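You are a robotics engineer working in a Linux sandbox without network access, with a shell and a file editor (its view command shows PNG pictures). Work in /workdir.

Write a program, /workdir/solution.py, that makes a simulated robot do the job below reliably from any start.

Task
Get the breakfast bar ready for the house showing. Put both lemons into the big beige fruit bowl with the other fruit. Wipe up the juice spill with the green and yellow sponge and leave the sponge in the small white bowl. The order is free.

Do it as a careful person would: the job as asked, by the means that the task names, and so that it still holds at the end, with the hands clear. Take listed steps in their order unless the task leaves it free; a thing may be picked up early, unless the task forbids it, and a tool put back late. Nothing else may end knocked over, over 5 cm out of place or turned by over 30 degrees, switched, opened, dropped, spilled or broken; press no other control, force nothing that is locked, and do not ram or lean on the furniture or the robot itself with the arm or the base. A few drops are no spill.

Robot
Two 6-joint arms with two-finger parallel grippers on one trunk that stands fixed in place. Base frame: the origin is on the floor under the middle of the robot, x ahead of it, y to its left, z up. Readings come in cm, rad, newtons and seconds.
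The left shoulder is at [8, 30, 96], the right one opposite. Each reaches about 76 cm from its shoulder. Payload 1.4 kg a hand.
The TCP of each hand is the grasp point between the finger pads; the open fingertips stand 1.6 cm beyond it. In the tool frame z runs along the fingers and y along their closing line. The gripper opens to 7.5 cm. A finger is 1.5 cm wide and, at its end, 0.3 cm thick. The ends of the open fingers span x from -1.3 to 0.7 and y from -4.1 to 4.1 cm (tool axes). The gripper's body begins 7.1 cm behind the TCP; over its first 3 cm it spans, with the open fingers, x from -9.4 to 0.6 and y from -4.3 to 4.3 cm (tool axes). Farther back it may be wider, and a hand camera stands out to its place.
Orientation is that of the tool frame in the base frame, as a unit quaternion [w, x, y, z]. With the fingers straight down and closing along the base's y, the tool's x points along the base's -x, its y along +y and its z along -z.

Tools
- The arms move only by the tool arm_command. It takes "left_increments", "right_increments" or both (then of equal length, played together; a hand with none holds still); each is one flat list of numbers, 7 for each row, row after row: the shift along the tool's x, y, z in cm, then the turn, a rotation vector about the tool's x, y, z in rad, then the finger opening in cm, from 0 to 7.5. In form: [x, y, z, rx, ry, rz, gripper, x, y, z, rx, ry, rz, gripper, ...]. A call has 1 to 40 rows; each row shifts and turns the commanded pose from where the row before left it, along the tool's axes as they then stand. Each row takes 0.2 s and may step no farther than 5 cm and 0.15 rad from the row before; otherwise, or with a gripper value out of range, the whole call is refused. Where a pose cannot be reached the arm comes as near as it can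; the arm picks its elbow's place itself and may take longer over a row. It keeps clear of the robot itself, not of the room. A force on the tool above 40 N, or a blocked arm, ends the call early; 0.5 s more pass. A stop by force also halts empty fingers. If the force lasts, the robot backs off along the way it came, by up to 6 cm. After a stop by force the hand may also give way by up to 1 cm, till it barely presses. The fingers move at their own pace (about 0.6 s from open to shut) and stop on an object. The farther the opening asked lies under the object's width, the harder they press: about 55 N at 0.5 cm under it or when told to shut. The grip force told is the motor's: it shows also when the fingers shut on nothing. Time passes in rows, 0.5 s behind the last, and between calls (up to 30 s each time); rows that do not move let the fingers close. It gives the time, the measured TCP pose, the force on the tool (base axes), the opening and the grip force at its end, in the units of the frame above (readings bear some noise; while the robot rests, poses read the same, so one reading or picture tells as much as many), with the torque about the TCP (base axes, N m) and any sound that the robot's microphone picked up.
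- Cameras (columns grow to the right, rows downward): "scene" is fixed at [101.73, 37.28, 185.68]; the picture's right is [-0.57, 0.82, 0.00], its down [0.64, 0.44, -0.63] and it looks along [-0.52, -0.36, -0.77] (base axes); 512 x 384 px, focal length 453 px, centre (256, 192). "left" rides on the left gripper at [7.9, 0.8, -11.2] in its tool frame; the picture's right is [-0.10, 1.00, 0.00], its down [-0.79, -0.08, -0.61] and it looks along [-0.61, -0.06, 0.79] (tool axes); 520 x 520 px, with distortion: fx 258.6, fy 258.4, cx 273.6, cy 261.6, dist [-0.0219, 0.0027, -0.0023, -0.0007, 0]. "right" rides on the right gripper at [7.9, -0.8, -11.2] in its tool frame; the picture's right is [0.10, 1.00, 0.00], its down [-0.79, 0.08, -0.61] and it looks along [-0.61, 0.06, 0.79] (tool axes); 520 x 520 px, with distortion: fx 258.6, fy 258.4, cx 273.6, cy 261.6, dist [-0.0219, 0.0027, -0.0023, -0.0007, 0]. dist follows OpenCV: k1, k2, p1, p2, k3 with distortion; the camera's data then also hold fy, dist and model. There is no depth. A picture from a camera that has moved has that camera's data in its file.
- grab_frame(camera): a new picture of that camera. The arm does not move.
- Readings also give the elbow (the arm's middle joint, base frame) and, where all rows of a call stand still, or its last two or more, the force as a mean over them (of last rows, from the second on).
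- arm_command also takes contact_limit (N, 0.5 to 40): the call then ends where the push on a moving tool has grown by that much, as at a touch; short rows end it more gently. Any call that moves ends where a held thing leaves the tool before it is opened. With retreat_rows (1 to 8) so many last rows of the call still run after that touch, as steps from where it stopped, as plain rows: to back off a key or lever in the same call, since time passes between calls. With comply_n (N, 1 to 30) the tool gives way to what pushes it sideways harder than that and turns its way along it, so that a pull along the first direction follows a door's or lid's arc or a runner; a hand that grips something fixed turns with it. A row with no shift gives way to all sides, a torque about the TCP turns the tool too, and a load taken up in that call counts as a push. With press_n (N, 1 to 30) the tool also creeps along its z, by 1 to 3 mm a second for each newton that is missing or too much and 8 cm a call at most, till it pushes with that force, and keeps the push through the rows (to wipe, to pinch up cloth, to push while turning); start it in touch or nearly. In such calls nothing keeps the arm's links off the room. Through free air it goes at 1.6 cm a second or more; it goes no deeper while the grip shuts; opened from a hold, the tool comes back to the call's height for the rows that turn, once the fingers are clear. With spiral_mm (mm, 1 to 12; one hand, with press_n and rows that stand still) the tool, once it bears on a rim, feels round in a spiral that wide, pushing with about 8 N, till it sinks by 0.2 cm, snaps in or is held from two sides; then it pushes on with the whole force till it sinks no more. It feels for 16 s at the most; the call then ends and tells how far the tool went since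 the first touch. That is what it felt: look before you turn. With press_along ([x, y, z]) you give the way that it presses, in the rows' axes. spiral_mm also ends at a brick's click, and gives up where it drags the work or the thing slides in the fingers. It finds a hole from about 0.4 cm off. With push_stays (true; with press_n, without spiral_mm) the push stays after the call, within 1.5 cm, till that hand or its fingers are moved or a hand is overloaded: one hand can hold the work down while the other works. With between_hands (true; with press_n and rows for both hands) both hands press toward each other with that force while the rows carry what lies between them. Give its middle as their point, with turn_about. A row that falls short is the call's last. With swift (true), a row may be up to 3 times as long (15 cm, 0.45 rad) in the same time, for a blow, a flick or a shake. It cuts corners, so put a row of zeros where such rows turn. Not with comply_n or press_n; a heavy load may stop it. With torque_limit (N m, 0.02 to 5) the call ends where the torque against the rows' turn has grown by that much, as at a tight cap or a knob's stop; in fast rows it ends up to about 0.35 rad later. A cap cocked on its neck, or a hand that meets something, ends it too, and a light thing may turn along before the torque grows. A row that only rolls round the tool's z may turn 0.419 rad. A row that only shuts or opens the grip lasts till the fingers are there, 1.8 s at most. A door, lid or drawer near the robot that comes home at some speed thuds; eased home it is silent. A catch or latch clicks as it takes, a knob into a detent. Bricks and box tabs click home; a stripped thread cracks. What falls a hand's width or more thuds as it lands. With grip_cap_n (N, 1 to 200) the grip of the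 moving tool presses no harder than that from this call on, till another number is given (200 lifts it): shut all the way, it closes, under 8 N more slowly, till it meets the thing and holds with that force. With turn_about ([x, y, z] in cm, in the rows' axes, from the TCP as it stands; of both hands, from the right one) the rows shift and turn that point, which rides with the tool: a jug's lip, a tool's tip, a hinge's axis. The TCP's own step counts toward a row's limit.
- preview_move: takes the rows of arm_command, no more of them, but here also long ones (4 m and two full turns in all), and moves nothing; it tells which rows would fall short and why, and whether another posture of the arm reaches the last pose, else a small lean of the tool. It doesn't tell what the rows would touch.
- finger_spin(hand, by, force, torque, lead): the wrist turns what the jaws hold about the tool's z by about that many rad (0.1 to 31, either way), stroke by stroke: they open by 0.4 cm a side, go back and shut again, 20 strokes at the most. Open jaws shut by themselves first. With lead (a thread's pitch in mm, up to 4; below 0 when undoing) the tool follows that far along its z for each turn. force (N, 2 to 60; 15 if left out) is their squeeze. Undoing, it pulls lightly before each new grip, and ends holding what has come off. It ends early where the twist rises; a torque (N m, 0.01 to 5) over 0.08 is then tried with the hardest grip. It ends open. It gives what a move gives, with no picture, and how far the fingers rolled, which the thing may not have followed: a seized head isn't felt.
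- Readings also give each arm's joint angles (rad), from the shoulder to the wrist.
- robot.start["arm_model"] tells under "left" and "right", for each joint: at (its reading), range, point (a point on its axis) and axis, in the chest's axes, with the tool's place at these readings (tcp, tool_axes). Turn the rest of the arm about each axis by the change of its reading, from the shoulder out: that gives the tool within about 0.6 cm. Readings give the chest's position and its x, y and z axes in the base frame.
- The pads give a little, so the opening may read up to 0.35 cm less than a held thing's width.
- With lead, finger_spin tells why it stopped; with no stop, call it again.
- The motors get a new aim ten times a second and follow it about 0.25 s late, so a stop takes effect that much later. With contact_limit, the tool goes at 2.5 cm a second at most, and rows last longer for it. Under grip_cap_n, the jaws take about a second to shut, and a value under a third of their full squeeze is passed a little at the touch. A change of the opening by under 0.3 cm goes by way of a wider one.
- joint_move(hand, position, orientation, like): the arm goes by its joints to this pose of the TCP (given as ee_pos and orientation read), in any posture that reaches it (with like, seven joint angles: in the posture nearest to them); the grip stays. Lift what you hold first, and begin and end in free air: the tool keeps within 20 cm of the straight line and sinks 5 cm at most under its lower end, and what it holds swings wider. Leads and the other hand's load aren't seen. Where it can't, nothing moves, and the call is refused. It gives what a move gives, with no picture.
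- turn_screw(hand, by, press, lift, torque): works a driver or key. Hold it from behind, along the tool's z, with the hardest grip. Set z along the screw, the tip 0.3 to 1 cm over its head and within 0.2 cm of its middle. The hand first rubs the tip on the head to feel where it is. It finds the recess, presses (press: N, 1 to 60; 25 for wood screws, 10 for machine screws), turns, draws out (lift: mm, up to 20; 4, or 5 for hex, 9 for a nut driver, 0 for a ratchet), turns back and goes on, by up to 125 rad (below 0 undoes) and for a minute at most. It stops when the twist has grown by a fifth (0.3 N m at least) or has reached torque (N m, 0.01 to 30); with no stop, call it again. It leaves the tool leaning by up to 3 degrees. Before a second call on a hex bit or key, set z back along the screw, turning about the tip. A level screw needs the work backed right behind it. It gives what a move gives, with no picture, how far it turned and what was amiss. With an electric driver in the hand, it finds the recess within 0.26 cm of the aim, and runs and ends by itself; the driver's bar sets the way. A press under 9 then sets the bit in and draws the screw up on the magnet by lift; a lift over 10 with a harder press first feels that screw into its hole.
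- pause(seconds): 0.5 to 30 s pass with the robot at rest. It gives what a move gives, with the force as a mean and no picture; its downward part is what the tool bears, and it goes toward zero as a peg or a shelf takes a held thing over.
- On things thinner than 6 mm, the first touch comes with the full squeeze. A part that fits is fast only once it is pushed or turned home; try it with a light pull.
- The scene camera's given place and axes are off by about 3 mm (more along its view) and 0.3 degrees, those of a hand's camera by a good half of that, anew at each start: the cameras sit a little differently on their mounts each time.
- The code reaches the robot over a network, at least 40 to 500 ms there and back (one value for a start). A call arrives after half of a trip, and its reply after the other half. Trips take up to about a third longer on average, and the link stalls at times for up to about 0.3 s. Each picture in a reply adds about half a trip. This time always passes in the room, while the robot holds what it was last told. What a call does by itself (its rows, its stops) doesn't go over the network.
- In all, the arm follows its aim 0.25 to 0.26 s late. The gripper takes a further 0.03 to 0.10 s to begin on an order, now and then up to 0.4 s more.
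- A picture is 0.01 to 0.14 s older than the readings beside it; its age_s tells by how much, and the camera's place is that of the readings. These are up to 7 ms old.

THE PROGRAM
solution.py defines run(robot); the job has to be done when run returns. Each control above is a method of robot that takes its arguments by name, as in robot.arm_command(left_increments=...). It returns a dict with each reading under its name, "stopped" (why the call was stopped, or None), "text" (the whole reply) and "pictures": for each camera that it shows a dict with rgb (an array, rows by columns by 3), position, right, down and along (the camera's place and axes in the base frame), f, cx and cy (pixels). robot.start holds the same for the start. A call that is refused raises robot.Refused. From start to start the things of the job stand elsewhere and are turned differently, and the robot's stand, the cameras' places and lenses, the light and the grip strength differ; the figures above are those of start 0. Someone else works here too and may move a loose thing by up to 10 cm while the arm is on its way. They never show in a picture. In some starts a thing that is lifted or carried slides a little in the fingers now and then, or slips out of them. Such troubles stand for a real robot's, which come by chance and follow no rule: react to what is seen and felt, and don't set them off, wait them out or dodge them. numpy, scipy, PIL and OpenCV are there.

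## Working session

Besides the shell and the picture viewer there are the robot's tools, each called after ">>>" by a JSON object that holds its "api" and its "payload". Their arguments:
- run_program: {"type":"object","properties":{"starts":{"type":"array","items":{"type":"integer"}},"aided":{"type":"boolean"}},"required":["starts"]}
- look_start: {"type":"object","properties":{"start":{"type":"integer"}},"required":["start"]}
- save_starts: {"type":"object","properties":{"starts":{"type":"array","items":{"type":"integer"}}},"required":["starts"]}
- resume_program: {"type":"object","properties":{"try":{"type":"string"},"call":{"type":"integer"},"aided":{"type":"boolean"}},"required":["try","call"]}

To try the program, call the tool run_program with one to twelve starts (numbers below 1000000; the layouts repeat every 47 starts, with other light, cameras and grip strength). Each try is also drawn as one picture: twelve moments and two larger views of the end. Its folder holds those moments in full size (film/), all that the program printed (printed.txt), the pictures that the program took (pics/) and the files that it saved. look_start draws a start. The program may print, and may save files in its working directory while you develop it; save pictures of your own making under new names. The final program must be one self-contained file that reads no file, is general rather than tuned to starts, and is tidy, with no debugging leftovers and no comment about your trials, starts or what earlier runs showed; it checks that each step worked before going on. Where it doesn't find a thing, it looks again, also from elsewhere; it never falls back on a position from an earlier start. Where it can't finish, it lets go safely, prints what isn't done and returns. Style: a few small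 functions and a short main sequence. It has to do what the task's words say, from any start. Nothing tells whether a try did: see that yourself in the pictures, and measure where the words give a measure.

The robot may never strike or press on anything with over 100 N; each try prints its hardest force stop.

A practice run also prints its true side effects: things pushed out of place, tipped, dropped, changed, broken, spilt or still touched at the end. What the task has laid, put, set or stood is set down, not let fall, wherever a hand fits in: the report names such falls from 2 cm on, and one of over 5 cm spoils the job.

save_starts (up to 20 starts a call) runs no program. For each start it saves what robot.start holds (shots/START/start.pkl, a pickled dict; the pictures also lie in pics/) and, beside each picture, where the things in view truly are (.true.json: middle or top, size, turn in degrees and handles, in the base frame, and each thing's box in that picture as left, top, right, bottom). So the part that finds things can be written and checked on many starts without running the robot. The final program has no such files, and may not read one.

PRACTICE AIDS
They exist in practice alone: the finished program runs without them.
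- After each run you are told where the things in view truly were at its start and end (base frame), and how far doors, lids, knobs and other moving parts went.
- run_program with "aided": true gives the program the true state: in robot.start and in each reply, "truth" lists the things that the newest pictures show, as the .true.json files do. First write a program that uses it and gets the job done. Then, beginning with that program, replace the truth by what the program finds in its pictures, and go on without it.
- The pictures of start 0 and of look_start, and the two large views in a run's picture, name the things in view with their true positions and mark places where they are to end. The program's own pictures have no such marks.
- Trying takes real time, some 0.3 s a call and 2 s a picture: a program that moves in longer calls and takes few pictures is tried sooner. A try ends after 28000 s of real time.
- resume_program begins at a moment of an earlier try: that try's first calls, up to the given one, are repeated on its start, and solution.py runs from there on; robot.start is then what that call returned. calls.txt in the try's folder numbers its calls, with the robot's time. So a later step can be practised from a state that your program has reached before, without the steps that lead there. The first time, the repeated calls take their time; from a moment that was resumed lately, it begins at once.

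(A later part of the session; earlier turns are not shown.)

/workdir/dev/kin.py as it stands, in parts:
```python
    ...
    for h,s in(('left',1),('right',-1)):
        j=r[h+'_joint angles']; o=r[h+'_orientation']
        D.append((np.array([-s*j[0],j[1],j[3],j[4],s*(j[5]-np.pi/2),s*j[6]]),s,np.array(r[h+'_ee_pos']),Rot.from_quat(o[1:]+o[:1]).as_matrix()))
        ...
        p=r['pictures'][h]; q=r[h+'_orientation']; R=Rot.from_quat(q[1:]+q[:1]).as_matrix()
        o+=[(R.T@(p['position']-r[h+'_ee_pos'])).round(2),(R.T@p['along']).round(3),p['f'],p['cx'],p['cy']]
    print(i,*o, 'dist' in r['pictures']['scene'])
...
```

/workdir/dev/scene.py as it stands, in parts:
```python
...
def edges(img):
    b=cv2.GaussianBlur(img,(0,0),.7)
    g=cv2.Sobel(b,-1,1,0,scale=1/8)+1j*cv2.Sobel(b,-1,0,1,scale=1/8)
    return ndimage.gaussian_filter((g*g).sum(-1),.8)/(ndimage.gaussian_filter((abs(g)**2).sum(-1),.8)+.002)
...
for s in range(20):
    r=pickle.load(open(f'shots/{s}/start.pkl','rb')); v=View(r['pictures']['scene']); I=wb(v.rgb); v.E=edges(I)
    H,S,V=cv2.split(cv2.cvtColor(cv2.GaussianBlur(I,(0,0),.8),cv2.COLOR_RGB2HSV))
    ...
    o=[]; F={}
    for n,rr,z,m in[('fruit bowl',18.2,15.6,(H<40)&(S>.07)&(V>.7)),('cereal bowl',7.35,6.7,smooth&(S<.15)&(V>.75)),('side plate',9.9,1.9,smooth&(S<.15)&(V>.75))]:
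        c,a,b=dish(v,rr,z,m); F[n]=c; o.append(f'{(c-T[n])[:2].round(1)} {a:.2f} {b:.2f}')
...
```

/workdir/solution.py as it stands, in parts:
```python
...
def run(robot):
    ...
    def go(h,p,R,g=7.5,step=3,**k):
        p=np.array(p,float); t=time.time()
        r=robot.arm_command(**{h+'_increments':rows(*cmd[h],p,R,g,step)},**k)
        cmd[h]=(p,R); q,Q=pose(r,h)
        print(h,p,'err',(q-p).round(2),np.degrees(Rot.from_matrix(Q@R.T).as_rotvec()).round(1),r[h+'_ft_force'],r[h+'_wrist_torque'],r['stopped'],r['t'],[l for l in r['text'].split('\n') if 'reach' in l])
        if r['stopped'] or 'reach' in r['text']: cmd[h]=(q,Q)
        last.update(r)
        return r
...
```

View /workdir/pics/a.png

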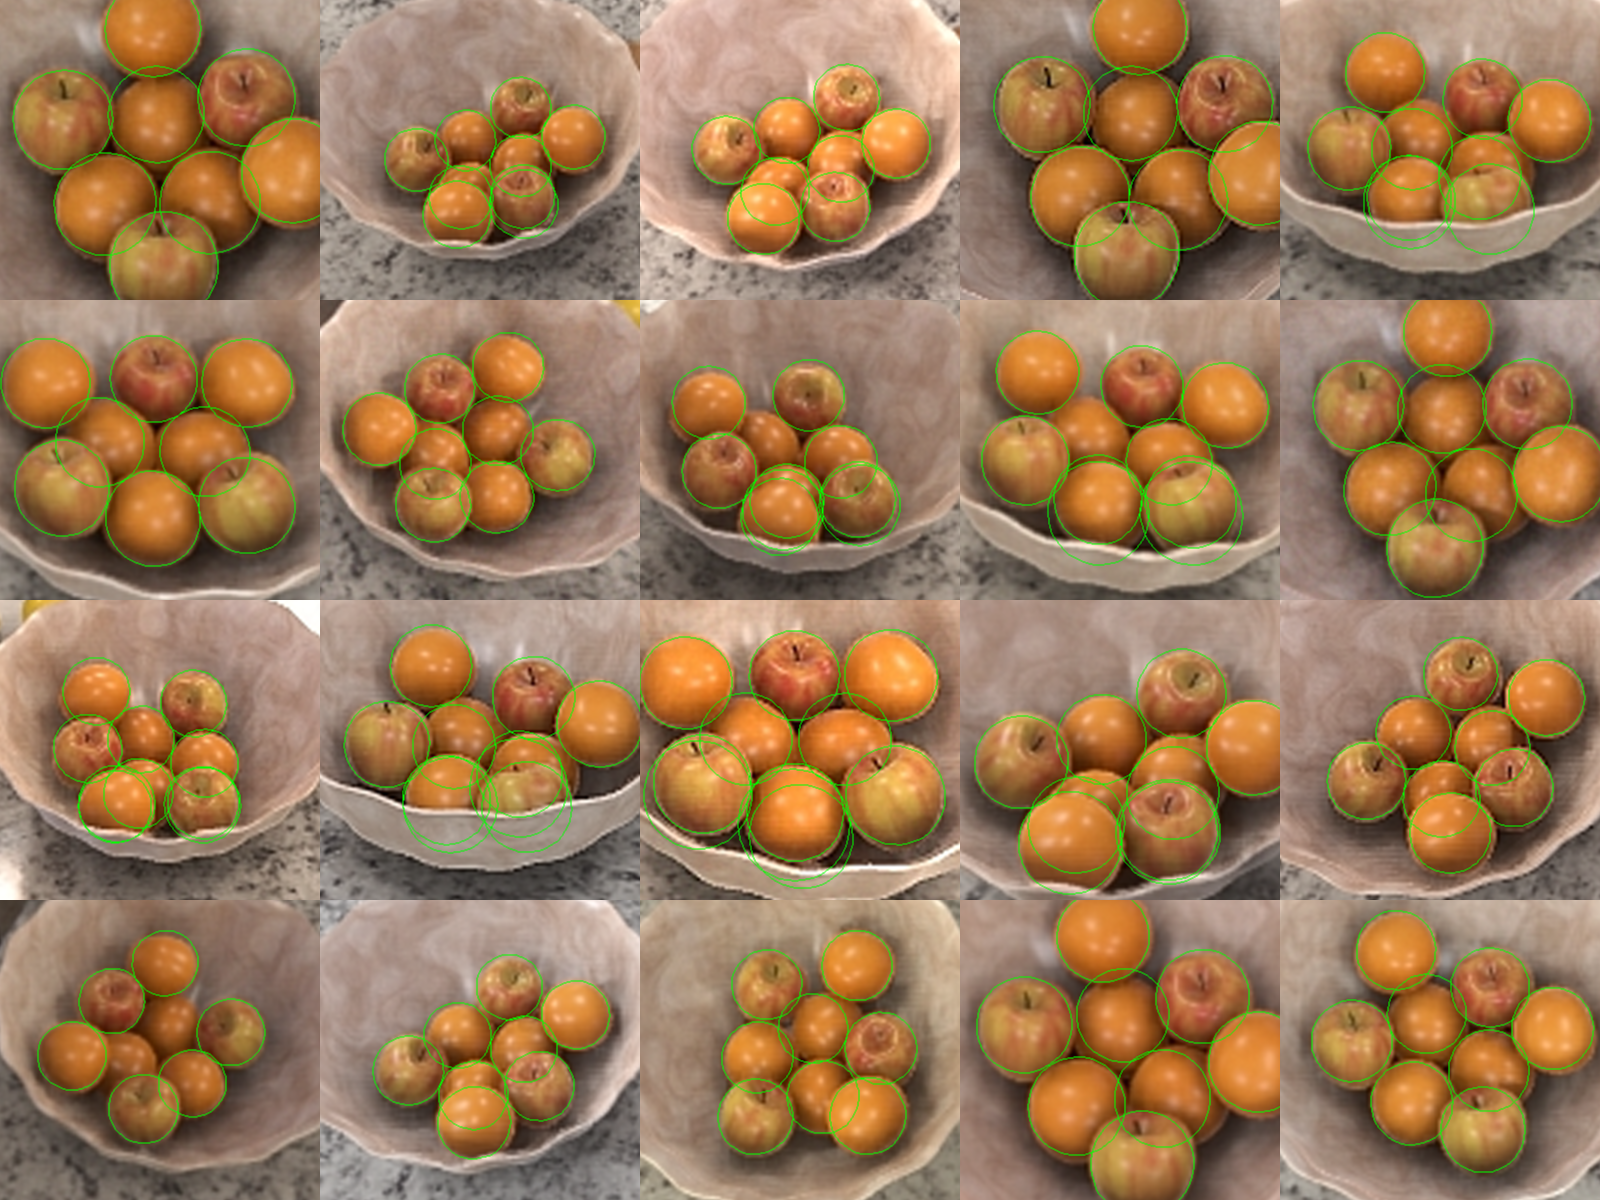

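```bash
cd /workdir; cat > dev/a_core.py <<'EOF'
"""Put both lemons into the fruit bowl, wipe up the juice, leave the sponge in the small bowl.

Lengths are in cm and angles in rad. A pose is a 4 x 4 matrix, a ball is (x, y, z, radius).
Each arm learns its own joint errors by matching the granite's grain between its hand camera
and the scene camera. Every move is checked against a model of what stands on the bar.
"""
import cv2
import numpy as np
from scipy import ndimage
from scipy.optimize import least_squares
from scipy.spatial.distance import cdist
from scipy.spatial.transform import Rotation

norm = np.linalg.norm

# The bar's height and the shapes of the things; a dish is its wall as (radius, height).
TOP = 92.5
WALLS = {
    "fruit bowl": np.array([(0, 1.1), (5.4, 1.2), (10.5, 4), (13, 6.5), (15.4, 10), (17, 13.3), (18.2, 15.7)]),
    "small bowl": np.array([(0, 0.5), (3, 0.6), (4.9, 1.7), (6.4, 4), (7.35, 6.7)]),
    "plate": np.array([(0, 0.3), (5, 0.4), (9.9, 1.9)]),
}
FRUIT_RADIUS = 3.65
LEMON_RADIUS = 2.9
SPONGE_HALF = np.array([4.5, 3.0, 1.5])

# The arm: base, shoulder, elbow, wrist pitch, wrist yaw and roll.
UPPER_ARM, FOREARM, ELBOW_BEND, WRIST = 26.41, 25.23, 0.239, 7.37
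WRIST_TO_TCP = np.array([4.41, 0, 16.64])
JOINT_MIN = np.array([-2.0, -1.4, 0.45, -1.5, -1.4, -2.0])
JOINT_MAX = np.array([2.0, 2.0, 2.9, 1.52, 1.4, 2.0])
CAMERA = np.array([7.9, 0, -11.2])
FINGERS_DOWN = np.diag([-1.0, 1, -1])
OPEN = 7.5
UP = np.array([0, 0, 1.0])
RING = np.array([(np.cos(a), np.sin(a), 0) for a in np.arange(48) * np.pi / 24])


class Trouble(Exception):
    """A step that did not work."""


# ---------------------------------------------------------------- geometry

def pose(position, axes=np.eye(3)):
    position = np.asarray(position, float)
    result = np.zeros(np.broadcast_shapes(position.shape[:-1], axes.shape[:-2]) + (4, 4))
    result[..., :3, :3], result[..., :3, 3], result[..., 3, 3] = axes, position, 1
    return result


def turn(order, angles):
    return Rotation.from_euler(order, angles).as_matrix()


def placed(poses, points):
    """Points or balls given in a pose's own frame, in the outer frame."""
    moved = points[:, :3] @ poses[..., :3, :3].swapaxes(-1, -2) + poses[..., None, :3, 3]
    return np.concatenate([moved, np.broadcast_to(points[:, 3:], moved.shape[:-2] + points[:, 3:].shape)], -1)


def grid(*axes):
    return np.stack(np.meshgrid(*axes, indexing="ij"), -1).reshape(-1, len(axes)).astype(float)


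def span(half, step):
    return np.arange(-int(half / step), int(half / step) + 1) * step


def unit(vectors):
    return vectors / (norm(vectors, axis=-1, keepdims=True) + 1e-9)


def wall_distance(wall, offsets):
    """Distance to a dish's wall from points given relative to the middle of its foot."""
    point, corners = np.hypot(offsets[..., 0], offsets[..., 1]) + 1j * offsets[..., 2], wall @ [1, 1j]
    return np.min([abs(point - a - (b - a) * ((point - a) / (b - a)).real.clip(0, 1))
                   for a, b in zip(corners, corners[1:])], 0) - 0.3


LEMON_SKIN = np.vstack([RING[::3, ::-1] * radius + [side * x, 0, 0] for side in (-1, 1) for x, radius in
                        [(0.3, 2.82), (1, 2.7), (1.7, 2.42), (2.4, 1.95), (3, 1.28), (3.4, 0.6), (3.8, 0.25)]])
SPONGE_SKIN = np.vstack([grid([-1, 1], [-1, 1], [-1, 1]) * (SPONGE_HALF - cut) for cut in ([0.5, 0, 0], [0, 0.5, 0])])
LEMON_BALLS = np.array([(0, 0, 0, LEMON_RADIUS), (-1.4, 0, 0, 2.3), (1.4, 0, 0, 2.3)])
SPONGE_BALLS = grid([-3.2, 0, 3.2], [-1.7, 1.7], [0], [1.5])


def hand_balls(opening):
    """The fingers, gripper body, wrist and hand camera in the tool frame."""
    finger = np.array([(0.3, 0.2, 1.2, 0.4), (-0.9, 0.2, 1.2, 0.4), (0, 0.45, -0.5, 0.6), (-1.3, 0.3, -0.5, 0.5),
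                       (-0.2, 0.7, -2.2, 0.8), (-2, 0.5, -2.2, 0.6), (-0.4, 0.95, -4, 1), (-2.7, 0.6, -4, 0.8),
                       (-0.5, 1.2, -6, 1.2), (-3.5, 0.9, -6, 1.1), (-7, 0.8, -7, 1.2)]) + [0, opening / 2, 0, 0]
    body = grid([-1.1, -4.4, -7.8], [-2.8, 0, 2.8], [-8.6], [1.9])
    wrist = [(-4.4, 0, -12.5, 3.3), (-4.4, 0, -17, 3.5), (-4.4, 0, -23, 4.5)]
    camera = [(1, 0, -11.5, 1.1), (3, 0, -11.5, 1.1), (5, 0, -11.7, 1.1), (8.5, 0, -12, 2.4)]
    return np.vstack([finger, finger * [1, -1, 1, 1], body, wrist, camera])


def links(q):
    """Shoulder, elbow and both wrist joints, relative to the arm's base."""
    reach, height, points = 2.0, 0.0 * q[..., 0], []
    for length, angle in ((0, 0), (UPPER_ARM, q[..., 1]), (FOREARM, q[..., 1:3].sum(-1) - ELBOW_BEND),
                          (WRIST, q[..., 1:4].sum(-1))):
        reach, height = reach + length * np.sin(angle), height + length * np.cos(angle)
        points.append(np.stack([reach * np.cos(q[..., 0]), reach * np.sin(q[..., 0]), height], -1))
    return points


def forward(q):
    """Tool poses relative to the arm's base for joint angles."""
    flat = q.reshape(-1, 6)
    axes = turn("Z", flat[:, :1]) @ turn("YXZ", np.c_[flat[:, 1:4].sum(1) - np.pi, flat[:, 4:]]) @ FINGERS_DOWN
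    return pose(links(flat)[-1] + axes @ WRIST_TO_TCP, axes).reshape(q.shape[:-1] + (4, 4))


def inverse(poses):
    """Joint angles for tool poses; the elbow comes out straight where a pose is too far."""
    x, y, z = np.moveaxis(poses[..., :3, 3] - poses[..., :3, :3] @ WRIST_TO_TCP, -1, 0)
    base = np.arctan2(y, x)
    level = (poses[..., 0, :3] + 1j * poses[..., 1, :3]) * np.exp(-1j * base)[..., None]
    pitch = np.pi - np.arctan2(level[..., 2].real, -poses[..., 2, 2])
    wrist = z + 1j * (np.hypot(x, y) - 2) - WRIST * np.exp(1j * pitch)
    elbow = np.arccos(np.clip((abs(wrist) ** 2 - UPPER_ARM ** 2 - FOREARM ** 2) / (2 * UPPER_ARM * FOREARM), -1, 1))
    shoulder = np.angle(wrist / (UPPER_ARM + FOREARM * np.exp(1j * elbow)))
    return np.stack([base, shoulder, elbow + ELBOW_BEND, pitch - shoulder - elbow - ELBOW_BEND,
                     np.arcsin(level[..., 2].imag.clip(-1, 1)), np.arctan2(-level[..., 0].imag, level[..., 1].imag)], -1)


# ---------------------------------------------------------------- what stands on the bar

class Bar:
    """The places of the things as last seen."""

    def __init__(self):
        self.dishes = {}
        self.lemons = []
        self.sponge = None
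        self.fruit = np.zeros((0, 4))
        self.arms = []
        self.unexplored = True

    def balls(self):
        return np.vstack([self.fruit] + [placed(lemon, LEMON_BALLS) for lemon in self.lemons]
                         + ([] if self.sponge is None else [placed(self.sponge, SPONGE_BALLS)]))

    def clearance(self, balls, counter=True):
        """The least gap between each set of balls and the things."""
        points, things = balls[..., :3].reshape(-1, 3), self.balls()
        gaps = [points[:, 2] - TOP - 7 * self.unexplored + (0 if counter else 99)]
        gaps += [wall_distance(WALLS[name], points - foot) for name, foot in self.dishes.items()]
        if len(things):
            gaps.append((cdist(points, things[:, :3]) - things[:, 3]).min(1))
        return (np.min(gaps, 0).reshape(balls.shape[:-1]) - balls[..., 3]).min(-1)

    def inside(self, name, points):
        offsets, wall = points - self.dishes[name], WALLS[name]
        return norm(offsets[..., :2], axis=-1) < np.interp(offsets[..., 2], wall[1:, 1], wall[1:, 0])

    def hides(self, eye, points):
        """Whether a dish's wall lies between the eye and each point."""
        hidden = np.zeros(points.shape[:-1], bool)
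        for name in self.dishes:
            within = self.inside(name, points)
            hidden |= within & (points[..., 2] <= TOP)
            for height in WALLS[name][2:, 1]:
                part = ((TOP + height - points[..., 2:]) / np.maximum(eye[..., 2:] - points[..., 2:], 0.1)).clip(0, 1)
                hidden |= self.inside(name, points + part * (eye - points)) != within
        return hidden


# ---------------------------------------------------------------- pictures

class View:
    """A picture with its camera, its colour masks and its edges."""

    def __init__(self, picture):
        self.lens = np.array([[picture["f"], 0, picture["cx"]], [0, picture.get("fy", picture["f"]), picture["cy"]], [0, 0, 1]])
        axes = np.array([picture["right"], picture["down"], picture["along"]]).T
        self.pose = pose(picture["position"], Rotation.from_matrix(axes).as_matrix())
        self.rgb = cv2.undistort(picture["rgb"], self.lens, np.array(picture.get("dist", [0.0] * 5)))
        self.free = np.pad(np.ones(np.subtract(self.rgb.shape[:2], 4), np.uint8), 2)
        _, tint, light = cv2.split(cv2.cvtColor(self.rgb, cv2.COLOR_RGB2HSV))
        grey = self.rgb[(tint <= max(70, np.percentile(tint, 60))) & (light >= np.median(light))]
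        even = cv2.GaussianBlur((self.rgb / np.median(grey, 0)).astype(np.float32), (0, 0), 0.7)
        self.masks = colour_masks(even)
        slope = (cv2.Sobel(even, -1, 1, 0) + 1j * cv2.Sobel(even, -1, 0, 1)) / 8
        self.edges = (ndimage.gaussian_filter((slope ** 2).sum(-1), 1)
                      / (ndimage.gaussian_filter((abs(slope) ** 2).sum(-1), 1) + 0.002))

    @property
    def eye(self):
        return self.pose[:3, 3]

    def project(self, points):
        seen = (points - self.eye) @ (self.pose[:3, :3] @ self.lens.T)
        return seen[..., :2] / np.maximum(seen[..., 2:], 1e-3)

    def on_plane(self, pixels, height=TOP):
        rays = np.insert(pixels, 2, 1, -1) @ (self.pose[:3, :3] @ np.linalg.inv(self.lens)).T
        return self.eye + rays * (height - self.eye[2]) / np.minimum(rays[..., 2:], -1e-3)

    def at(self, image, points):
        """An image's values where the points appear; zero outside the picture."""
        pixels = np.rint(self.project(points)).astype(int)
        within = ((pixels >= 0) & (pixels < image.shape[1::-1])).all(-1)
        return image[pixels[..., 1] * within, pixels[..., 0] * within] * within

    def sees(self, bar, points):
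        return (self.at(self.free, points) > 0) & ~bar.hides(self.eye, points)

    def blank_out(self, balls):
        depths = (balls[:, :3] - self.eye) @ self.pose[:3, 2]
        for pixel, radius, depth in zip(self.project(balls[:, :3]), balls[:, 3], depths):
            if depth > radius + 3.5:
                cv2.circle(self.free, pixel.astype(int).tolist(), int(self.lens[0, 0] * radius / depth) + 4, 0, -1)

    def edge_fit(self, curves):
        """For each point of closed curves, how well an edge runs along it (-1 to 1)."""
        pixels = self.project(curves) @ [1, 1j]
        heading = np.angle(np.roll(pixels, 1, -1) - np.roll(pixels, -1, -1))
        return -(self.at(self.edges, curves) * np.exp(-2j * heading)).real


def colour_masks(even):
    """Masks of the things in a picture that is balanced on the grey of the room."""
    hue, tint, light = cv2.split(cv2.cvtColor(even, cv2.COLOR_RGB2HSV))
    green = ndimage.binary_opening((hue > 100) & (hue < 175) & (tint > 0.25) & (light > 0.15), iterations=2)
    sponge = ndimage.binary_propagation(green, mask=(hue > 42) & (hue < 175) & (tint > 0.25) & (light > 0.12))
    white = (ndimage.morphological_gradient(light, 5) < 0.12) & (tint < 0.2) & (light > 0.65)
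    return {"green": green, "sponge": ndimage.binary_fill_holes(sponge),
            "lemon": ndimage.binary_fill_holes((hue > 41) & (hue < 65) & (tint > 0.4) & (light > 0.2) & ~sponge),
            "fruit": ndimage.binary_fill_holes(tint > 0.36),
            "juice": (hue > 15) & (hue < 38) & (tint > 0.28) & (light > 0.3),
            "glare": (light > 1.2) & (tint < 0.2),
            "fruit bowl": (hue < 40) & (tint > 0.06) & (light > 0.6), "small bowl": white, "plate": white}


def grain(rgb, size):
    grey = np.log(cv2.cvtColor(rgb, cv2.COLOR_RGB2GRAY).astype(np.float32) + 20)
    return (cv2.GaussianBlur(grey, (0, 0), size) - cv2.GaussianBlur(grey, (0, 0), 4 * size)).clip(-0.15, 0.15)


def match_grain(view, scene, search, half=26):
    """Points of the counter as the scene camera has them, and their pixels in a hand's picture."""
    ground = view.on_plane(np.indices(view.free.shape, float)[::-1].transpose(1, 2, 0))
    expected = grain(cv2.remap(scene.rgb, scene.project(ground).astype(np.float32), None, cv2.INTER_CUBIC), 2)
    actual = np.pad(grain(view.rgb, 2), search)
    near = (norm(ground - view.eye, axis=-1) < 3.5 * (view.eye[2] - TOP)) & (view.free > 0)
    pairs = []
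    for v, u in grid(*(range(half, size - half, 20) for size in near.shape)).astype(int):
        patch = expected[v - half:v + half + 1, u - half:u + half + 1]
        if near[v, u] and patch.std() > 0.01:
            window = actual[v - half:v + half + 2 * search + 1, u - half:u + half + 2 * search + 1]
            _, score, _, best = cv2.minMaxLoc(cv2.matchTemplate(window, patch, cv2.TM_CCOEFF_NORMED))
            if score > 0.55 and 0 < min(best) and max(best) < 2 * search:
                pairs.append([(u, v), (u + best[0] - search, v + best[1] - search)])
    if len(pairs) < 25:
        return None
    pairs = np.array(pairs, float)
    pairs = pairs[cv2.findHomography(pairs[:, 0], pairs[:, 1], cv2.RANSAC, 2.5)[1].ravel() > 0]
    return (view.on_plane(pairs[:, 0]), pairs[:, 1]) if len(pairs) >= 25 else None


def scene_view(robot, bar):
    view = View(robot.grab_frame(camera="scene")["pictures"]["scene"])
    for arm in bar.arms:
        view.blank_out(arm.all_balls())
    return view


# ---------------------------------------------------------------- arms

class Arm:
    """One arm: its calibrated kinematics, its moves and its camera."""

    def __init__(self, robot, bar, name):
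        self.robot, self.bar, self.name = robot, bar, name
        self.side = 1 if name == "left" else -1
        self.base = np.add(robot.start["chest position"], [6, 30 * self.side, 0])
        self.scene = View(robot.start["pictures"]["scene"])
        self.errors = np.zeros(12)  # joint offsets, shift of the base, shift of the camera on its mount
        self.matches = []
        self.grip = OPEN
        self.load = np.zeros((0, 4))
        self.read(robot.start)
        self.aim = self.q

    def read(self, reply):
        j = reply[self.name + "_joint angles"]
        self.q = np.array([-self.side * j[0], j[1], j[3], j[4], self.side * (j[5] - np.pi / 2), self.side * j[6]])
        self.opening = reply[self.name + "_opening"]

    def tool(self, q=None):
        return pose(self.base + self.errors[6:9]) @ forward((self.q if q is None else q) + self.errors[:6])

    def solve(self, poses, spare=1.0):
        """Joint angles for tool poses, and whether each is reached with something to spare."""
        q = inverse(pose(-self.base - self.errors[6:9]) @ poses) - self.errors[:6]
        return q, self.allowed(q, poses, spare)

    def allowed(self, q, poses, spare=0.0):
        margin = spare * np.array([0, 0, 0.15, 0.05, 0, 0.03])
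        camera = placed(poses, CAMERA[None])[..., 0, :] - self.base
        outward = camera[..., 0] * np.cos(q[..., 0]) + camera[..., 1] * np.sin(q[..., 0]) - 2
        off_upper_arm = outward * np.cos(q[..., 1]) - camera[..., 2] * np.sin(q[..., 1])
        return ((q > JOINT_MIN + margin) & (q < JOINT_MAX - margin)).all(-1) & (off_upper_arm > 9)

    def balls(self):
        return np.vstack([hand_balls(self.opening), self.load])

    def all_balls(self):
        joints = np.array(links(self.q + self.errors[:6])) + self.base + self.errors[6:9]
        limbs = np.linspace(joints[:-1], joints[1:], 8).reshape(-1, 3)
        return np.vstack([placed(self.tool(), self.balls()), np.insert(limbs, 3, 4.5, 1)])

    def send(self, rows, **options):
        reply = self.robot.arm_command(**{self.name + "_increments": np.ravel(rows).tolist()}, **options)
        self.read(reply)
        if reply["stopped"] or "out of reach" in reply["text"]:
            self.aim = self.q
            raise Trouble(reply["stopped"] or "a pose was out of reach")

    def follow(self, path, step=3.0):
        """Go through joint angles, with rows of at most so many cm."""
        rows = []
        for goal in path:
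            fine = forward(np.linspace(self.aim, goal, 9))
            fine = np.linalg.inv(fine[:-1]) @ fine[1:]
            count = 8 * max(norm(fine[:, :3, 3], axis=1).max() / step, Rotation.from_matrix(fine[:, :3, :3]).magnitude().max() / 0.135)
            poses = forward(np.linspace(self.aim, goal, int(count) + 2))
            rows += [[*move[:3, 3], *Rotation.from_matrix(move[:3, :3]).as_rotvec(), self.grip]
                     for move in np.linalg.inv(poses[:-1]) @ poses[1:]]
            self.aim = goal
        for first in range(0, len(rows), 40):
            self.send(rows[first:first + 40])

    def settle(self, goal, tolerance=0.2, tries=5):
        """Aim beyond the goal until the soft joints have got there."""
        for _ in range(tries):
            if norm((self.tool(goal) - self.tool())[:3, 3]) < tolerance:
                break
            self.follow([(goal + (self.aim - goal + 0.8 * (goal - self.q)).clip(-0.06, 0.06)).clip(JOINT_MIN, JOINT_MAX)])

    def travel(self, goal):
        """Go to joint angles by the shortest of many trial paths that keeps clear of everything."""
        random = np.random.default_rng(0)
        detours = (random.normal([0, -0.2, -0.1, 0, 0, 0], [0.15, 0.25, 0.3, 0.25, 0.1, 0.1], (150, 2, 6))
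                   * np.linspace(0, 1.5, 150)[:, None, None])
        ends = np.array([self.q, goal])
        vias = (ends + random.uniform(0, 0.4, (150, 2, 1)) * (ends[::-1] - ends) + detours).clip(JOINT_MIN + 0.06, JOINT_MAX - 0.06)
        corners = np.insert(vias, [0, 2], ends, 1)
        paths = np.linspace(corners[:, :-1], corners[:, 1:], 14, axis=2).reshape(150, -1, 6)
        poses = self.tool(paths)
        balls = placed(poses, self.balls())
        gaps = self.bar.clearance(balls)
        steps = norm(np.diff(balls[..., :3], axis=1), axis=-1).max(-1)
        costs = (steps * (1 + (3.5 - gaps[:, 1:]).clip(0) ** 2 + 100 * ~self.allowed(paths, poses)[:, 1:])).sum(1)
        costs[gaps.min(1) < min(gaps[0, 0], gaps[0, -1], 1.5) - 0.3] = np.inf
        if np.isinf(costs.min()):
            raise Trouble("there is no clear way for the arm")
        self.follow(corners[costs.argmin(), 1:])

    def set_grip(self, opening, **options):
        self.grip = opening
        self.send([[0, 0, 0, 0, 0, 0, opening]] * 2, **options)

    def look(self):
        """A hand picture whose camera pose, like the arm's model, is corrected by the counter's grain."""
        view = View(self.robot.grab_frame(camera=self.name)["pictures"][self.name])
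        mount = np.linalg.inv(pose(self.base) @ forward(self.q)) @ view.pose
        view.pose = self.camera(self.q, mount)
        view.blank_out(placed(self.tool(), hand_balls(self.opening)))
        earlier = self.matches
        for search in (12,) if len(earlier) > 2 else (52, 10):
            match = match_grain(view, self.scene, search) if view.eye[2] > TOP + 12 else None
            if match:
                self.matches = earlier + [(self.q, mount, view.lens, *match)]
                self.errors = least_squares(self.misfit, self.errors, loss="soft_l1", x_scale="jac").x
                view.pose = self.camera(self.q, mount)
        return view

    def camera(self, q, mount):
        return self.tool(q) @ pose(self.errors[9:]) @ mount

    def misfit(self, errors):
        self.errors = errors
        parts = [errors / [0.02, 0.02, 0.02, 0.08, 0.04, 0.08, 3, 3, 1, 0.08, 0.08, 0.08]]
        for q, mount, lens, points, pixels in self.matches:
            seen = placed(np.linalg.inv(self.camera(q, mount)), points) @ lens.T
            parts.append((seen[:, :2] / seen[:, 2:] - pixels).ravel() * 2 / len(points) ** 0.5)
        return np.concatenate(parts)

    def attitudes(self, point, step):
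        """Tool axes to try at a point: leaning outward, leaning aside and rolled."""
        x, y, _ = point - self.base
        angles = grid([np.arctan2(y, x)], -np.arange(0, 1.4, step), span(0.75, step), span(2, step))
        return turn("Z", angles[:, :1]) @ turn("YXZ", angles[:, 1:]) @ FINGERS_DOWN

    def look_at(self, point, count=2):
        """Pictures of a point from above, each from another side."""
        views = []
        for _ in range(count):
            offsets = CAMERA + grid([-0.1] if len(self.load) else [-0.1, -0.4], [-0.4, 0, 0.4], [1]) * [[[22]], [[30]]]
            poses = (pose(point, self.attitudes(point, 0.2))[:, None] @ pose(-offsets.reshape(-1, 3))).reshape(-1, 4, 4)
            q, reached = self.solve(poses)
            q, poses = q[reached], poses[reached]
            eyes = placed(poses, CAMERA[None])
            sights = unit(eyes[:, 0] - point)
            costs = 0.05 * norm(q - self.q, axis=1) - sights[:, 2]
            costs += 2 * self.bar.hides(eyes, point + 5 * RING[::6] + 0 * eyes + 0.1 * UP).mean(1)
            for view in views:
                costs += 1.5 * (0.6 - norm(sights - unit(view.eye - point), axis=1)).clip(0)
            costs[self.bar.clearance(placed(poses, self.balls())) < 4] = np.inf
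            self.travel(q[best(costs, "there is no place to look from")])
            views.append(self.look())
        return views


def best(costs, trouble):
    if not np.isfinite(costs).any():
        raise Trouble(trouble)
    return costs.argmin()


# ---------------------------------------------------------------- finding things

def on_counter(scene, points):
    """Whether points lie over the speckled counter top."""
    speckled = ndimage.binary_opening(ndimage.median_filter(abs(grain(scene.rgb, 1))[::2, ::2], 11) > 0.025, iterations=6)
    labels, _ = ndimage.label(speckled)
    pixels = np.argwhere(labels == np.bincount(labels[speckled]).argmax())[:, ::-1] * 2
    top = cv2.fillConvexPoly(np.zeros_like(scene.free), cv2.convexHull(pixels.astype(np.int32)), 1)
    return scene.at(top, points * [1, 1, 0] + TOP * UP) > 0


def bar_grid(height, step):
    return grid(np.arange(20, 95, step), span(85, step), [TOP + height])


def share(bar, views, mask, points):
    """Of the views that see each point, the share that shows it in a thing's colour."""
    hits = np.array([view.at(view.masks[mask], points) for view in views])
    result, some = np.zeros(points.shape[:-1]), hits.any(0)
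    seen = np.array([view.sees(bar, points[some]) & ~view.at(view.masks["glare"] & ~view.masks[mask], points[some]) for view in views])
    result[some] = (hits[:, some] & seen).sum(0) / np.maximum(seen.sum(0), 1)
    return result


def find_dish(bar, views, name):
    """Note where a dish's rim shows as a round edge about the dish's colour."""
    radius, height = WALLS[name][-1]
    middles = bar_grid(height, 1.0)
    for _ in range(2):
        inner = middles[:, None] + 0.8 * radius * RING[::4]
        colour = sum(view.at(view.masks[name], inner).sum(1) for view in views) / (1 + sum(view.at(view.free, inner).sum(1) for view in views))
        middles, colour = middles[colour > 0.3], colour[colour > 0.3]
        rims = middles[:, None] + radius * RING
        seen = [view.at(view.free, rims) for view in views]
        scores = sum((view.edge_fit(rims) * free).sum(1) for view, free in zip(views, seen)) / (10 + np.sum(seen, (0, 2))) + 0.3 * colour.clip(0, 1)
        if not len(scores):
            return False
        found = middles[scores.argmax()] - height * UP
        middles = (middles[np.argsort(scores)[-40:], None] + grid(span(0.6, 0.2), span(0.6, 0.2), [0])).reshape(-1, 3)
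    note("dish", name, found, scores.max())
    if scores.max() > 0.5:
        bar.dishes[name] = found
    return scores.max() > 0.5


def find_balls(bar, views, mask, middles, radius):
    """Middles of round things, picked from candidates by their colour and their outline in all views."""
    middles = middles[share(bar, views, mask, middles) > 0.6]
    votes, counts = np.zeros(len(middles)), 6
    for view in views:
        sight = unit(middles - view.eye)[:, None]
        across = unit(np.cross(sight, view.pose[:3, 0]))
        ring = radius * (RING[::2, :1] * across + RING[::2, 1:2] * np.cross(sight, across))
        outline, inner = middles[:, None] + ring, middles[:, None] + 0.8 * ring
        seen = view.sees(bar, outline)
        votes = votes + (seen * (view.edge_fit(outline) - 1.5 * ~view.at(view.masks[mask], inner))).sum(1)
        counts = counts + seen.sum(1)
    scores, found = votes / counts, []
    while len(scores) and scores.max() > 0.12:
        found.append(middles[scores.argmax()])
        note("ball", mask, found[-1], scores.max())
        scores[norm(middles - found[-1], axis=1) < 1.7 * radius] = 0
    return np.reshape(found, (-1, 3))


def fit_outline(bar, views, mask, skin, guesses, play, others=()):
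    """The pose, near one of the guesses, at which a convex shape fills a mask's outline in all views.

    play is how freely it may shift and turn about its own axes. None if nothing fits.
    """
    middle, outlines = guesses[0][:3, 3], []
    for view in views:
        rim = view.masks[mask] & ~ndimage.binary_erosion(view.masks[mask]) & (view.free > 0)
        pixels = np.argwhere(rim)[::2, ::-1].astype(float)
        rays = unit(np.insert(pixels, 2, 1, 1) @ (view.pose[:3, :3] @ np.linalg.inv(view.lens)).T)
        misses = np.array([norm(np.cross(point - view.eye, rays), axis=1) for point in [middle, *others]])
        points = view.eye + rays * norm(middle - view.eye)
        keep = (misses[0] < norm(skin, axis=1).max() + 1.5) & (misses.argmin(0) == 0) & ~bar.hides(view.eye, points + 0.15 * (points - middle) * [1, 1, 0])
        outlines.append((view, pixels[keep] @ RING[:, :2].T, (middle - view.eye) @ view.pose[:3, 2] / view.lens[0, 0]))
    if sum(len(extents) for _, extents, _ in outlines) < 20:
        return None

    def moved(x, guess):
        return guess @ pose(x[:3] * play[:3], Rotation.from_rotvec(x[3:] * play[3:]).as_matrix())

    def misfit(x, guess):
        shape = placed(moved(x, guess), skin)
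        return np.concatenate([0.3 * x] + [scale * (0.5 + (extents - (view.project(shape) @ RING[:, :2].T).max(0)).max(1))
                                           for view, extents, scale in outlines])

    fits = [(least_squares(misfit, np.zeros(6), args=(guess,), loss="soft_l1", f_scale=0.1, max_nfev=30), guess) for guess in guesses]
    fit, guess = min(fits, key=lambda pair: pair[0].cost)
    note("fit", mask, moved(fit.x, guess)[:3, 3], moved(fit.x, guess)[:3, 0], len(fit.fun), np.percentile(abs(fit.fun), [50, 70, 90]), fit.x)
    return moved(fit.x, guess) if np.percentile(abs(fit.fun), 70) < 0.35 else None


def find_lemons(bar, views):
    """Note the lemons that lie outside the fruit bowl."""
    middles = find_balls(bar, views, "lemon", np.vstack([bar_grid(height, 0.5) for height in (2.9, 3.6)]), 3.0)[:2]
    fits = [fit_outline(bar, views, "lemon", LEMON_SKIN, pose(middle, turn("Z", [[0], [1], [2]])),
                        np.array([2, 2, 1, 0.01, 0.3, 2]), np.delete(middles, i, 0)) for i, middle in enumerate(middles)]
    bar.lemons = [pose(middle) if fit is None else fit for middle, fit in zip(middles, fits)]
    return [lemon[:3, 3] for lemon in bar.lemons]


def find_sponge(bar, views):
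    """Note the sponge where it lies on the counter."""
    points = bar_grid(2 * SPONGE_HALF[2], 0.4)
    points = points[share(bar, views, "sponge", points) > 0.6]
    if len(points) < 40:
        return []
    points = points[norm(points - np.median(points, 0), axis=1) < 7]
    (x, y), (length, width), angle = cv2.minAreaRect(points[:, :2].astype(np.float32))
    guess = pose([x, y, TOP + SPONGE_HALF[2]], turn("Z", np.radians(angle + 90 * (width > length))))
    fit = fit_outline(bar, views, "sponge", SPONGE_SKIN, [guess], np.array([2, 2, 0.1, 0.01, 0.01, 1]))
    bar.sponge = guess if fit is None else fit
    return [bar.sponge[:3, 3]]


def rest_heights(bar, points, radius, fruit):
    """The height at which a ball let down at each point first touches the fruit bowl or the fruit."""
    wall = WALLS["fruit bowl"]
    radii, heights = np.arange(0, wall[-1, 0], 0.1), np.arange(25, 0, -0.05)
    touching = wall_distance(wall, grid(radii, [0], heights)).reshape(len(radii), -1) < radius
    rest = TOP + np.interp(norm(points[:, :2] - bar.dishes["fruit bowl"][:2], axis=1), radii, heights[touching.argmax(1)])
    for ball in fruit:
        room = (ball[3] + radius) ** 2 - norm(points[:, :2] - ball[:2], axis=1) ** 2
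        rest = np.maximum(rest, np.where(room > 0, ball[2] + np.sqrt(room.clip(0)), 0))
    return np.c_[points[:, :2], rest]


def find_fruit(bar, views):
    """Note the fruit in the fruit bowl; give the number of lemons among it."""
    spots = bar.dishes["fruit bowl"] + grid(span(14, 0.4), span(14, 0.4), [0])
    spots = spots[norm(spots - bar.dishes["fruit bowl"], axis=1) < 14]
    layers = (rest_heights(bar, spots, LEMON_RADIUS, []) + np.arange(0, 12, 0.5)[:, None, None] * UP).reshape(-1, 3)
    lemons = find_balls(bar, views, "lemon", layers[layers[:, 2] < TOP + 18], 3.0)[:2]
    layers = (rest_heights(bar, spots, FRUIT_RADIUS, []) + span(0.7, 0.7)[:, None, None] * UP).reshape(-1, 3)
    others = find_balls(bar, views, "fruit", layers[cdist(layers, lemons).min(1, initial=99) > 5.5], FRUIT_RADIUS)
    bar.fruit = np.vstack([np.insert(others, 3, FRUIT_RADIUS, 1), np.insert(lemons, 3, 3.3, 1)])
    return len(lemons)


def find_spill(bar, views):
    """Points of the counter that are wet with juice."""
    points = bar_grid(0, 0.3)
    wet = (share(bar, views, "juice", points) > 0.55) & on_counter(bar.arms[0].scene, points)
    wet = ndimage.binary_opening(wet.reshape(len(np.unique(points[:, 0])), -1), np.ones((2, 2))).ravel()
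    return points[wet]
EOF
cat > dev/z_debug.py <<'EOF'


# ================= debug
import pickle, time, traceback
np.set_printoptions(precision=2, suppress=True, linewidth=200)
def note(*a):
    print('   ', *[np.round(x, 2) if isinstance(x, (float, np.floating, np.ndarray)) else x for x in a])
class Rec:
    def __init__(s, robot):
        s.r = robot; s.start = robot.start; s.Refused = robot.Refused; s.log = [('start', {}, dict(robot.start))]
    def __getattr__(s, n):
        def f(**k):
            r = getattr(s.r, n)(**k); s.log.append((n, k, dict(r))); i = len(s.log) - 1
            if n == 'arm_command':
                h = 'left' if 'left_increments' in k else 'right'
                print(f"#{i} {h[0]} n={len(k[h+'_increments'])//7} t={r['t']} {r[h+'_ee_pos']} F{r[h+'_ft_force']} o={r[h+'_opening']} g={r[h+'_grasp_force']}", r['stopped'] or '',
                      *[l for l in r['text'].split('\n') if not l.startswith(('left_', 'right_', 't:', 'chest', 'left joints', 'right joints', 'truth', 'stopped'))])
            else:
                print(f'#{i}', n, k)
            return r
        return f
_follow = Arm.follow
def follow(self, path, *a, **k):
    _follow(self, path, *a, **k)
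    note('q', self.q, 'lag', np.degrees(self.q - self.aim), 'true', self.tool()[:3, 3])
Arm.follow = follow
_look = Arm.look
def look(self):
    n = len(self.matches); before = self.tool(); v = _look(self)
    if len(self.matches) > n:
        m = self.matches[-1]
        note('calib', len(m[3]), 'px', np.std(v.project(m[3]) - m[4]), 'jump', (self.tool() - before)[:3, 3], np.degrees(self.errors[:6]), self.errors[6:])
    else: note('no match', v.eye)
    return v
Arm.look = look
_run = run
def run(robot):
    r = Rec(robot)
    try: _run(r)
    except Exception: print(traceback.format_exc())
    finally:
        if not getattr(robot, 'REPLAY', None) is True: pickle.dump(r.log, open('log.pkl', 'wb'))
        print('\n' * 3 + ' ' * 2500)
EOF
cat > dev/b_exp.py <<'EOF'


def rise(arm):
    """Bring a hand that hangs beside the counter up above it."""
    here = arm.tool()[:3, 3]
    if here[2] < TOP + 8:
        goal = pose([*here[:2], TOP + 12], turn("ZY", [arm.q[0], -0.4]) @ FINGERS_DOWN)
        arm.follow([arm.solve(pose([-2, 0, 0]) @ goal)[0]])


def run(robot):
    bar = Bar()
    left, right = bar.arms = [Arm(robot, bar, name) for name in ("left", "right")]
    find_dish(bar, [left.scene], "fruit bowl")
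    for a in bar.arms: rise(a)
    scene = scene_view(robot, bar)
    B = bar.dishes["fruit bowl"]
    lv = left.look_at(B + [-8, 32, 3], 3)
    find_dish(bar, lv + [scene], "plate")
    find_lemons(bar, lv + [scene])
    bv = left.look_at(B + [0, 0, 10], 2)
    find_dish(bar, bv + [scene], "fruit bowl")
    find_fruit(bar, bv + [scene])
    left.look_at(B + [-8, 32, 3], 1)
    rv = right.look_at(B + [-8, -30, 0], 3)
    find_dish(bar, rv + [scene], "small bowl")
    find_sponge(bar, rv + [scene])
    sp = find_spill(bar, rv + [scene]); note('spill', len(sp), sp.mean(0), sp.min(0), sp.max(0))
EOF
cat dev/a_core.py dev/b_exp.py dev/z_debug.py > solution.py
cat > dev/fake.py <<'EOF'
import sys,pickle,time; sys.path.insert(0,'.')
import solution as S, numpy as np
class F:
    REPLAY=True
    class Refused(Exception): pass
    def __init__(s,n): s.start=pickle.load(open(f'shots/{n}/start.pkl','rb')); s.r=dict(s.start)
    def grab_frame(s,camera): return s.start
    def arm_command(s,**k): return s.r
t=time.time(); S.run(F(int(sys.argv[1]))); print(time.time()-t)
EOF
python dev/fake.py 5 | cut -c1-200 | tail -50
```

```text
#5 grab_frame {'camera': 'left'}
    no match [ 17.17  49.46 114.36]
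#6 l n=21 t=0.0 [25.38, 48.91, 103.12] F[-0.5, -0.6, -0.3] o=7.5 g=0.0 
    q [ 0.67  0.11  1.5   1.5   0.01 -0.67] lag [ 31.61 -15.08  27.57  10.41   7.36  66.22] true [ 25.39  48.88 103.16]
#7 grab_frame {'camera': 'left'}
    no match [ 17.17  49.46 114.36]
    dish plate [93.4 77.6 92.5] 0.63
    ball lemon [46.5 44.  96.1] 0.47
    fit lemon [46.21 44.21 96.56] [ 0.77  0.53 -0.35] 273 [0.08 0.16 0.6 ] [-0.15  0.1   0.46 -0.07  1.25  0.29]
#8 l n=23 t=0.0 [25.38, 48.91, 103.12] F[-0.5, -0.6, -0.3] o=7.5 g=0.0 
    q [ 0.67  0.11  1.5   1.5   0.01 -0.67] lag [ 74.84 -22.47  37.74  25.15 -22.83  63.72] true [ 25.39  48.88 103.16]
#9 grab_frame {'camera': 'left'}
    no match [ 17.17  49.46 114.36]
#10 l n=32 t=0.0 [25.38, 48.91, 103.12] F[-0.5, -0.6, -0.3] o=7.5 g=0.0 
    q [ 0.67  0.11  1.5   1.5   0.01 -0.67] lag [ 74.84 -22.47  37.74  25.15 -22.83  63.72] true [ 25.39  48.88 103.16]
#11 grab_frame {'camera': 'left'}
    no match [ 17.17  49.46 114.36]
    dish fruit bowl [56.8 10.8 92.5] 0.75
    ball fruit [60.8 10.  97.6] 0.59
    ball fruit [56.8   4.   98.25] 0.56
    ball fruit [ 48.4    5.2  101.04] 0.56
    ball fruit [ 52.8   20.4  102.15] 0.55
    ball fruit [ 64.    16.   101.13] 0.45
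    ball fruit [ 49.2  14.  100.5] 0.38
    ball fruit [56.   16.   98.11] 0.26
    ball fruit [52.4   8.8  97.87] 0.13
#12 l n=32 t=0.0 [25.38, 48.91, 103.12] F[-0.5, -0.6, -0.3] o=7.5 g=0.0 
    q [ 0.67  0.11  1.5   1.5   0.01 -0.67] lag [ 31.61 -15.08  27.57  10.41   7.36  66.22] true [ 25.39  48.88 103.16]
#13 grab_frame {'camera': 'left'}
    no match [ 17.17  49.46 114.36]
#14 r n=19 t=0.0 [23.67, -46.34, 103.48] F[0.7, 0.6, -0.3] o=7.5 g=0.1 
    q [-0.63  0.02  1.58  1.53 -0.01  0.63] lag [-70.85 -17.79  34.15  12.63  21.33 -61.32] true [ 23.66 -46.35 103.5 ]
#15 grab_frame {'camera': 'right'}
    no match [ 15.69 -47.03 114.6 ]
#16 r n=27 t=0.0 [23.67, -46.34, 103.48] F[0.7, 0.6, -0.3] o=7.5 g=0.1 
    q [-0.63  0.02  1.58  1.53 -0.01  0.63] lag [-70.85 -17.79  34.15  12.63  21.33 -61.32] true [ 23.66 -46.35 103.5 ]
#17 grab_frame {'camera': 'right'}
    no match [ 15.69 -47.03 114.6 ]
#18 r n=27 t=0.0 [23.67, -46.34, 103.48] F[0.7, 0.6, -0.3] o=7.5 g=0.1 
    q [-0.63  0.02  1.58  1.53 -0.01  0.63] lag [-70.85 -17.79  34.15  12.63  21.33 -61.32] true [ 23.66 -46.35 103.5 ]
#19 grab_frame {'camera': 'right'}
    no match [ 15.69 -47.03 114.6 ]
    dish small bowl [ 45.8 -40.   92.5] 0.68
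    fit sponge [ 41.62 -13.8   94.24] [ 0.04  1.   -0.  ] 246 [0.45 0.6  1.  ] [ 0.8  -0.51  2.44 -0.06  0.25 -0.04]
    spill 481 [ 56.04 -14.83  92.5 ] [ 52.1 -18.6  92.5] [ 59.9 -10.8  92.5]



                                                                                                                                                                                                        
55.36089277267456
```

>>> {"api": "run_program", "payload": {"starts": [2,3,10,13], "aided": true}}

```text
start 2: the program ran to its end; ended at 61 s after 21 calls; force stops 0; side effects: sponge was laid on the spill, not wiped over it; picture: runs/004_start2/film.png
truly, at the start (base frame, cm): lemon middle [55.2, 38.7, 96.2], turned 63.0 degrees; fruit bowl middle [67.0, 6.0, 100.5], turned 90.0 degrees; lemon middle [64.5, 36.8, 95.8], turned 140.0 degrees; sponge middle [46.5, -19.4, 94.1]; cereal bowl middle [48.4, -38.2, 95.9], turned 13.0 degrees; side plate middle [61.0, 36.0, 93.5], turned 90.0 degrees; orange middle [59.2, -0.5, 101.8], turned 22.0 degrees
truly, at the end (base frame, cm): lemon middle [55.2, 38.7, 96.2], turned 63.0 degrees; fruit bowl middle [67.0, 6.0, 100.5], turned 90.0 degrees; lemon middle [64.5, 36.8, 95.8], turned 140.0 degrees; sponge middle [46.5, -19.4, 94.1]; cereal bowl middle [48.4, -38.2, 95.9], turned 13.0 degrees; side plate middle [61.0, 36.0, 93.5], turned 90.0 degrees; orange middle [59.2, -0.5, 101.8], turned 22.0 degrees; apple middle [67.9, -1.9, 99.6], turned -100.0 degrees; orange middle [62.8, 15.1, 101.6], turned -53.0 degrees; orange middle [63.5, 3.5, 97.5], turned 132.0 degrees; orange middle [65.9, 10.4, 97.7], turned 90.0 degrees; apple middle [59.3, 8.7, 100.0], turned -152.0 degrees; apple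 middle [72.9, 11.3, 99.4], turned -51.0 degrees; orange middle [70.8, 4.4, 97.6], turned 167.0 degrees

start 3: the program ran to its end; ended at 4 s after 1 calls; force stops 0; side effects: sponge was laid on the spill, not wiped over it; picture: runs/004_start3/film.png
truly, at the start (base frame, cm): lemon middle [60.2, 33.7, 96.2], turned 63.0 degrees; fruit bowl middle [72.0, 1.0, 100.5], turned 90.0 degrees; lemon middle [69.5, 31.8, 95.8], turned 140.0 degrees; sponge middle [53.9, -23.4, 94.1]; cereal bowl middle [61.8, -46.7, 95.9], turned 113.0 degrees; orange middle [64.2, -5.5, 101.8], turned 22.0 degrees; orange middle [68.5, -1.5, 97.5], turned 132.0 degrees; side plate middle [66.0, 31.0, 93.5], turned 90.0 degrees; apple middle [72.9, -6.9, 99.6], turned -100.0 degrees; apple middle [64.3, 3.7, 100.0], turned -152.0 degrees
truly, at the end (base frame, cm): lemon middle [60.2, 33.7, 96.2], turned 63.0 degrees; fruit bowl middle [72.0, 1.0, 100.5], turned 90.0 degrees; lemon middle [69.5, 31.8, 95.8], turned 140.0 degrees; sponge middle [53.9, -23.4, 94.1]; cereal bowl middle [61.8, -46.7, 95.9], turned 113.0 degrees; orange middle [64.2, -5.5, 101.8], turned 22.0 degrees; orange middle [68.5, -1.5, 97.5], turned 132.0 degrees; side plate middle [66.0, 31.0, 93.5], turned 90.0 degrees; apple middle [72.9, -6.9, 99.6], turned -100.0 degrees; apple middle [64.3, 3.7, 100.0], turned -152.0 degrees

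start 10: the program ran to its end; ended at 63 s after 19 calls; force stops 0; side effects: sponge was laid on the spill, not wiped over it; picture: runs/004_start10/film.png
truly, at the start (base frame, cm): lemon middle [45.2, 53.7, 96.2], turned 63.0 degrees; fruit bowl middle [57.0, 21.0, 100.5], turned 90.0 degrees; lemon middle [54.5, 51.8, 95.8], turned 140.0 degrees; sponge middle [45.2, -6.9, 94.1]; cereal bowl middle [53.8, -30.0, 95.9], turned 133.0 degrees; side plate middle [51.0, 51.0, 93.5], turned 90.0 degrees; orange middle [52.8, 30.1, 101.6], turned -53.0 degrees; apple middle [49.3, 23.7, 100.0], turned -152.0 degrees; orange middle [55.9, 25.4, 97.7], turned 90.0 degrees
truly, at the end (base frame, cm): lemon middle [45.2, 53.7, 96.2], turned 63.0 degrees; fruit bowl middle [57.0, 21.0, 100.5], turned 90.0 degrees; lemon middle [54.5, 51.8, 95.8], turned 140.0 degrees; sponge middle [45.2, -6.9, 94.1]; cereal bowl middle [53.8, -30.0, 95.9], turned 133.0 degrees; side plate middle [51.0, 51.0, 93.5], turned 90.0 degrees; orange middle [49.2, 14.5, 101.8], turned 22.0 degrees; orange middle [52.8, 30.1, 101.6], turned -53.0 degrees; apple middle [57.9, 13.1, 99.6], turned -100.0 degrees; orange middle [53.5, 18.5, 97.5], turned 132.0 degrees; apple middle [49.3, 23.7, 100.0], turned -152.0 degrees; orange middle [55.9, 25.4, 97.7], turned 90.0 degrees; apple middle [62.9, 26.3, 99.4], turned -51.0 degrees; orange middle [60.8, 19.4, 97.6], turned 167.0 degrees

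start 13: the program ran to its end; ended at 68 s after 19 calls; force stops 0; side effects: sponge was laid on the spill, not wiped over it; picture: runs/004_start13/film.png
truly, at the start (base frame, cm): lemon middle [45.2, 33.7, 96.2], turned 63.0 degrees; fruit bowl middle [57.0, 1.0, 100.5], turned 90.0 degrees; lemon middle [54.5, 31.8, 95.8], turned 140.0 degrees; sponge middle [41.1, -24.3, 94.1]; cereal bowl middle [58.8, -41.8, 95.9], turned 88.0 degrees; side plate middle [51.0, 31.0, 93.5], turned 90.0 degrees; orange middle [52.8, 10.1, 101.6], turned -53.0 degrees
truly, at the end (base frame, cm): lemon middle [45.2, 33.7, 96.2], turned 63.0 degrees; fruit bowl middle [57.0, 1.0, 100.5], turned 90.0 degrees; lemon middle [54.5, 31.8, 95.8], turned 140.0 degrees; sponge middle [41.1, -24.3, 94.1]; cereal bowl middle [58.8, -41.8, 95.9], turned 88.0 degrees; side plate middle [51.0, 31.0, 93.5], turned 90.0 degrees; orange middle [49.2, -5.5, 101.8], turned 22.0 degrees; apple middle [57.9, -6.9, 99.6], turned -100.0 degrees; orange middle [53.5, -1.5, 97.5], turned 132.0 degrees; orange middle [52.8, 10.1, 101.6], turned -53.0 degrees; apple middle [49.3, 3.7, 100.0], turned -152.0 degrees; orange middle [60.8, -0.6, 97.6], turned 167.0 degrees; orange middle [55.9, 5.4, 97.7], turned 90.0 degrees; apple middle [62.9, 6.3, 99.4], turned -51.0 degrees
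```

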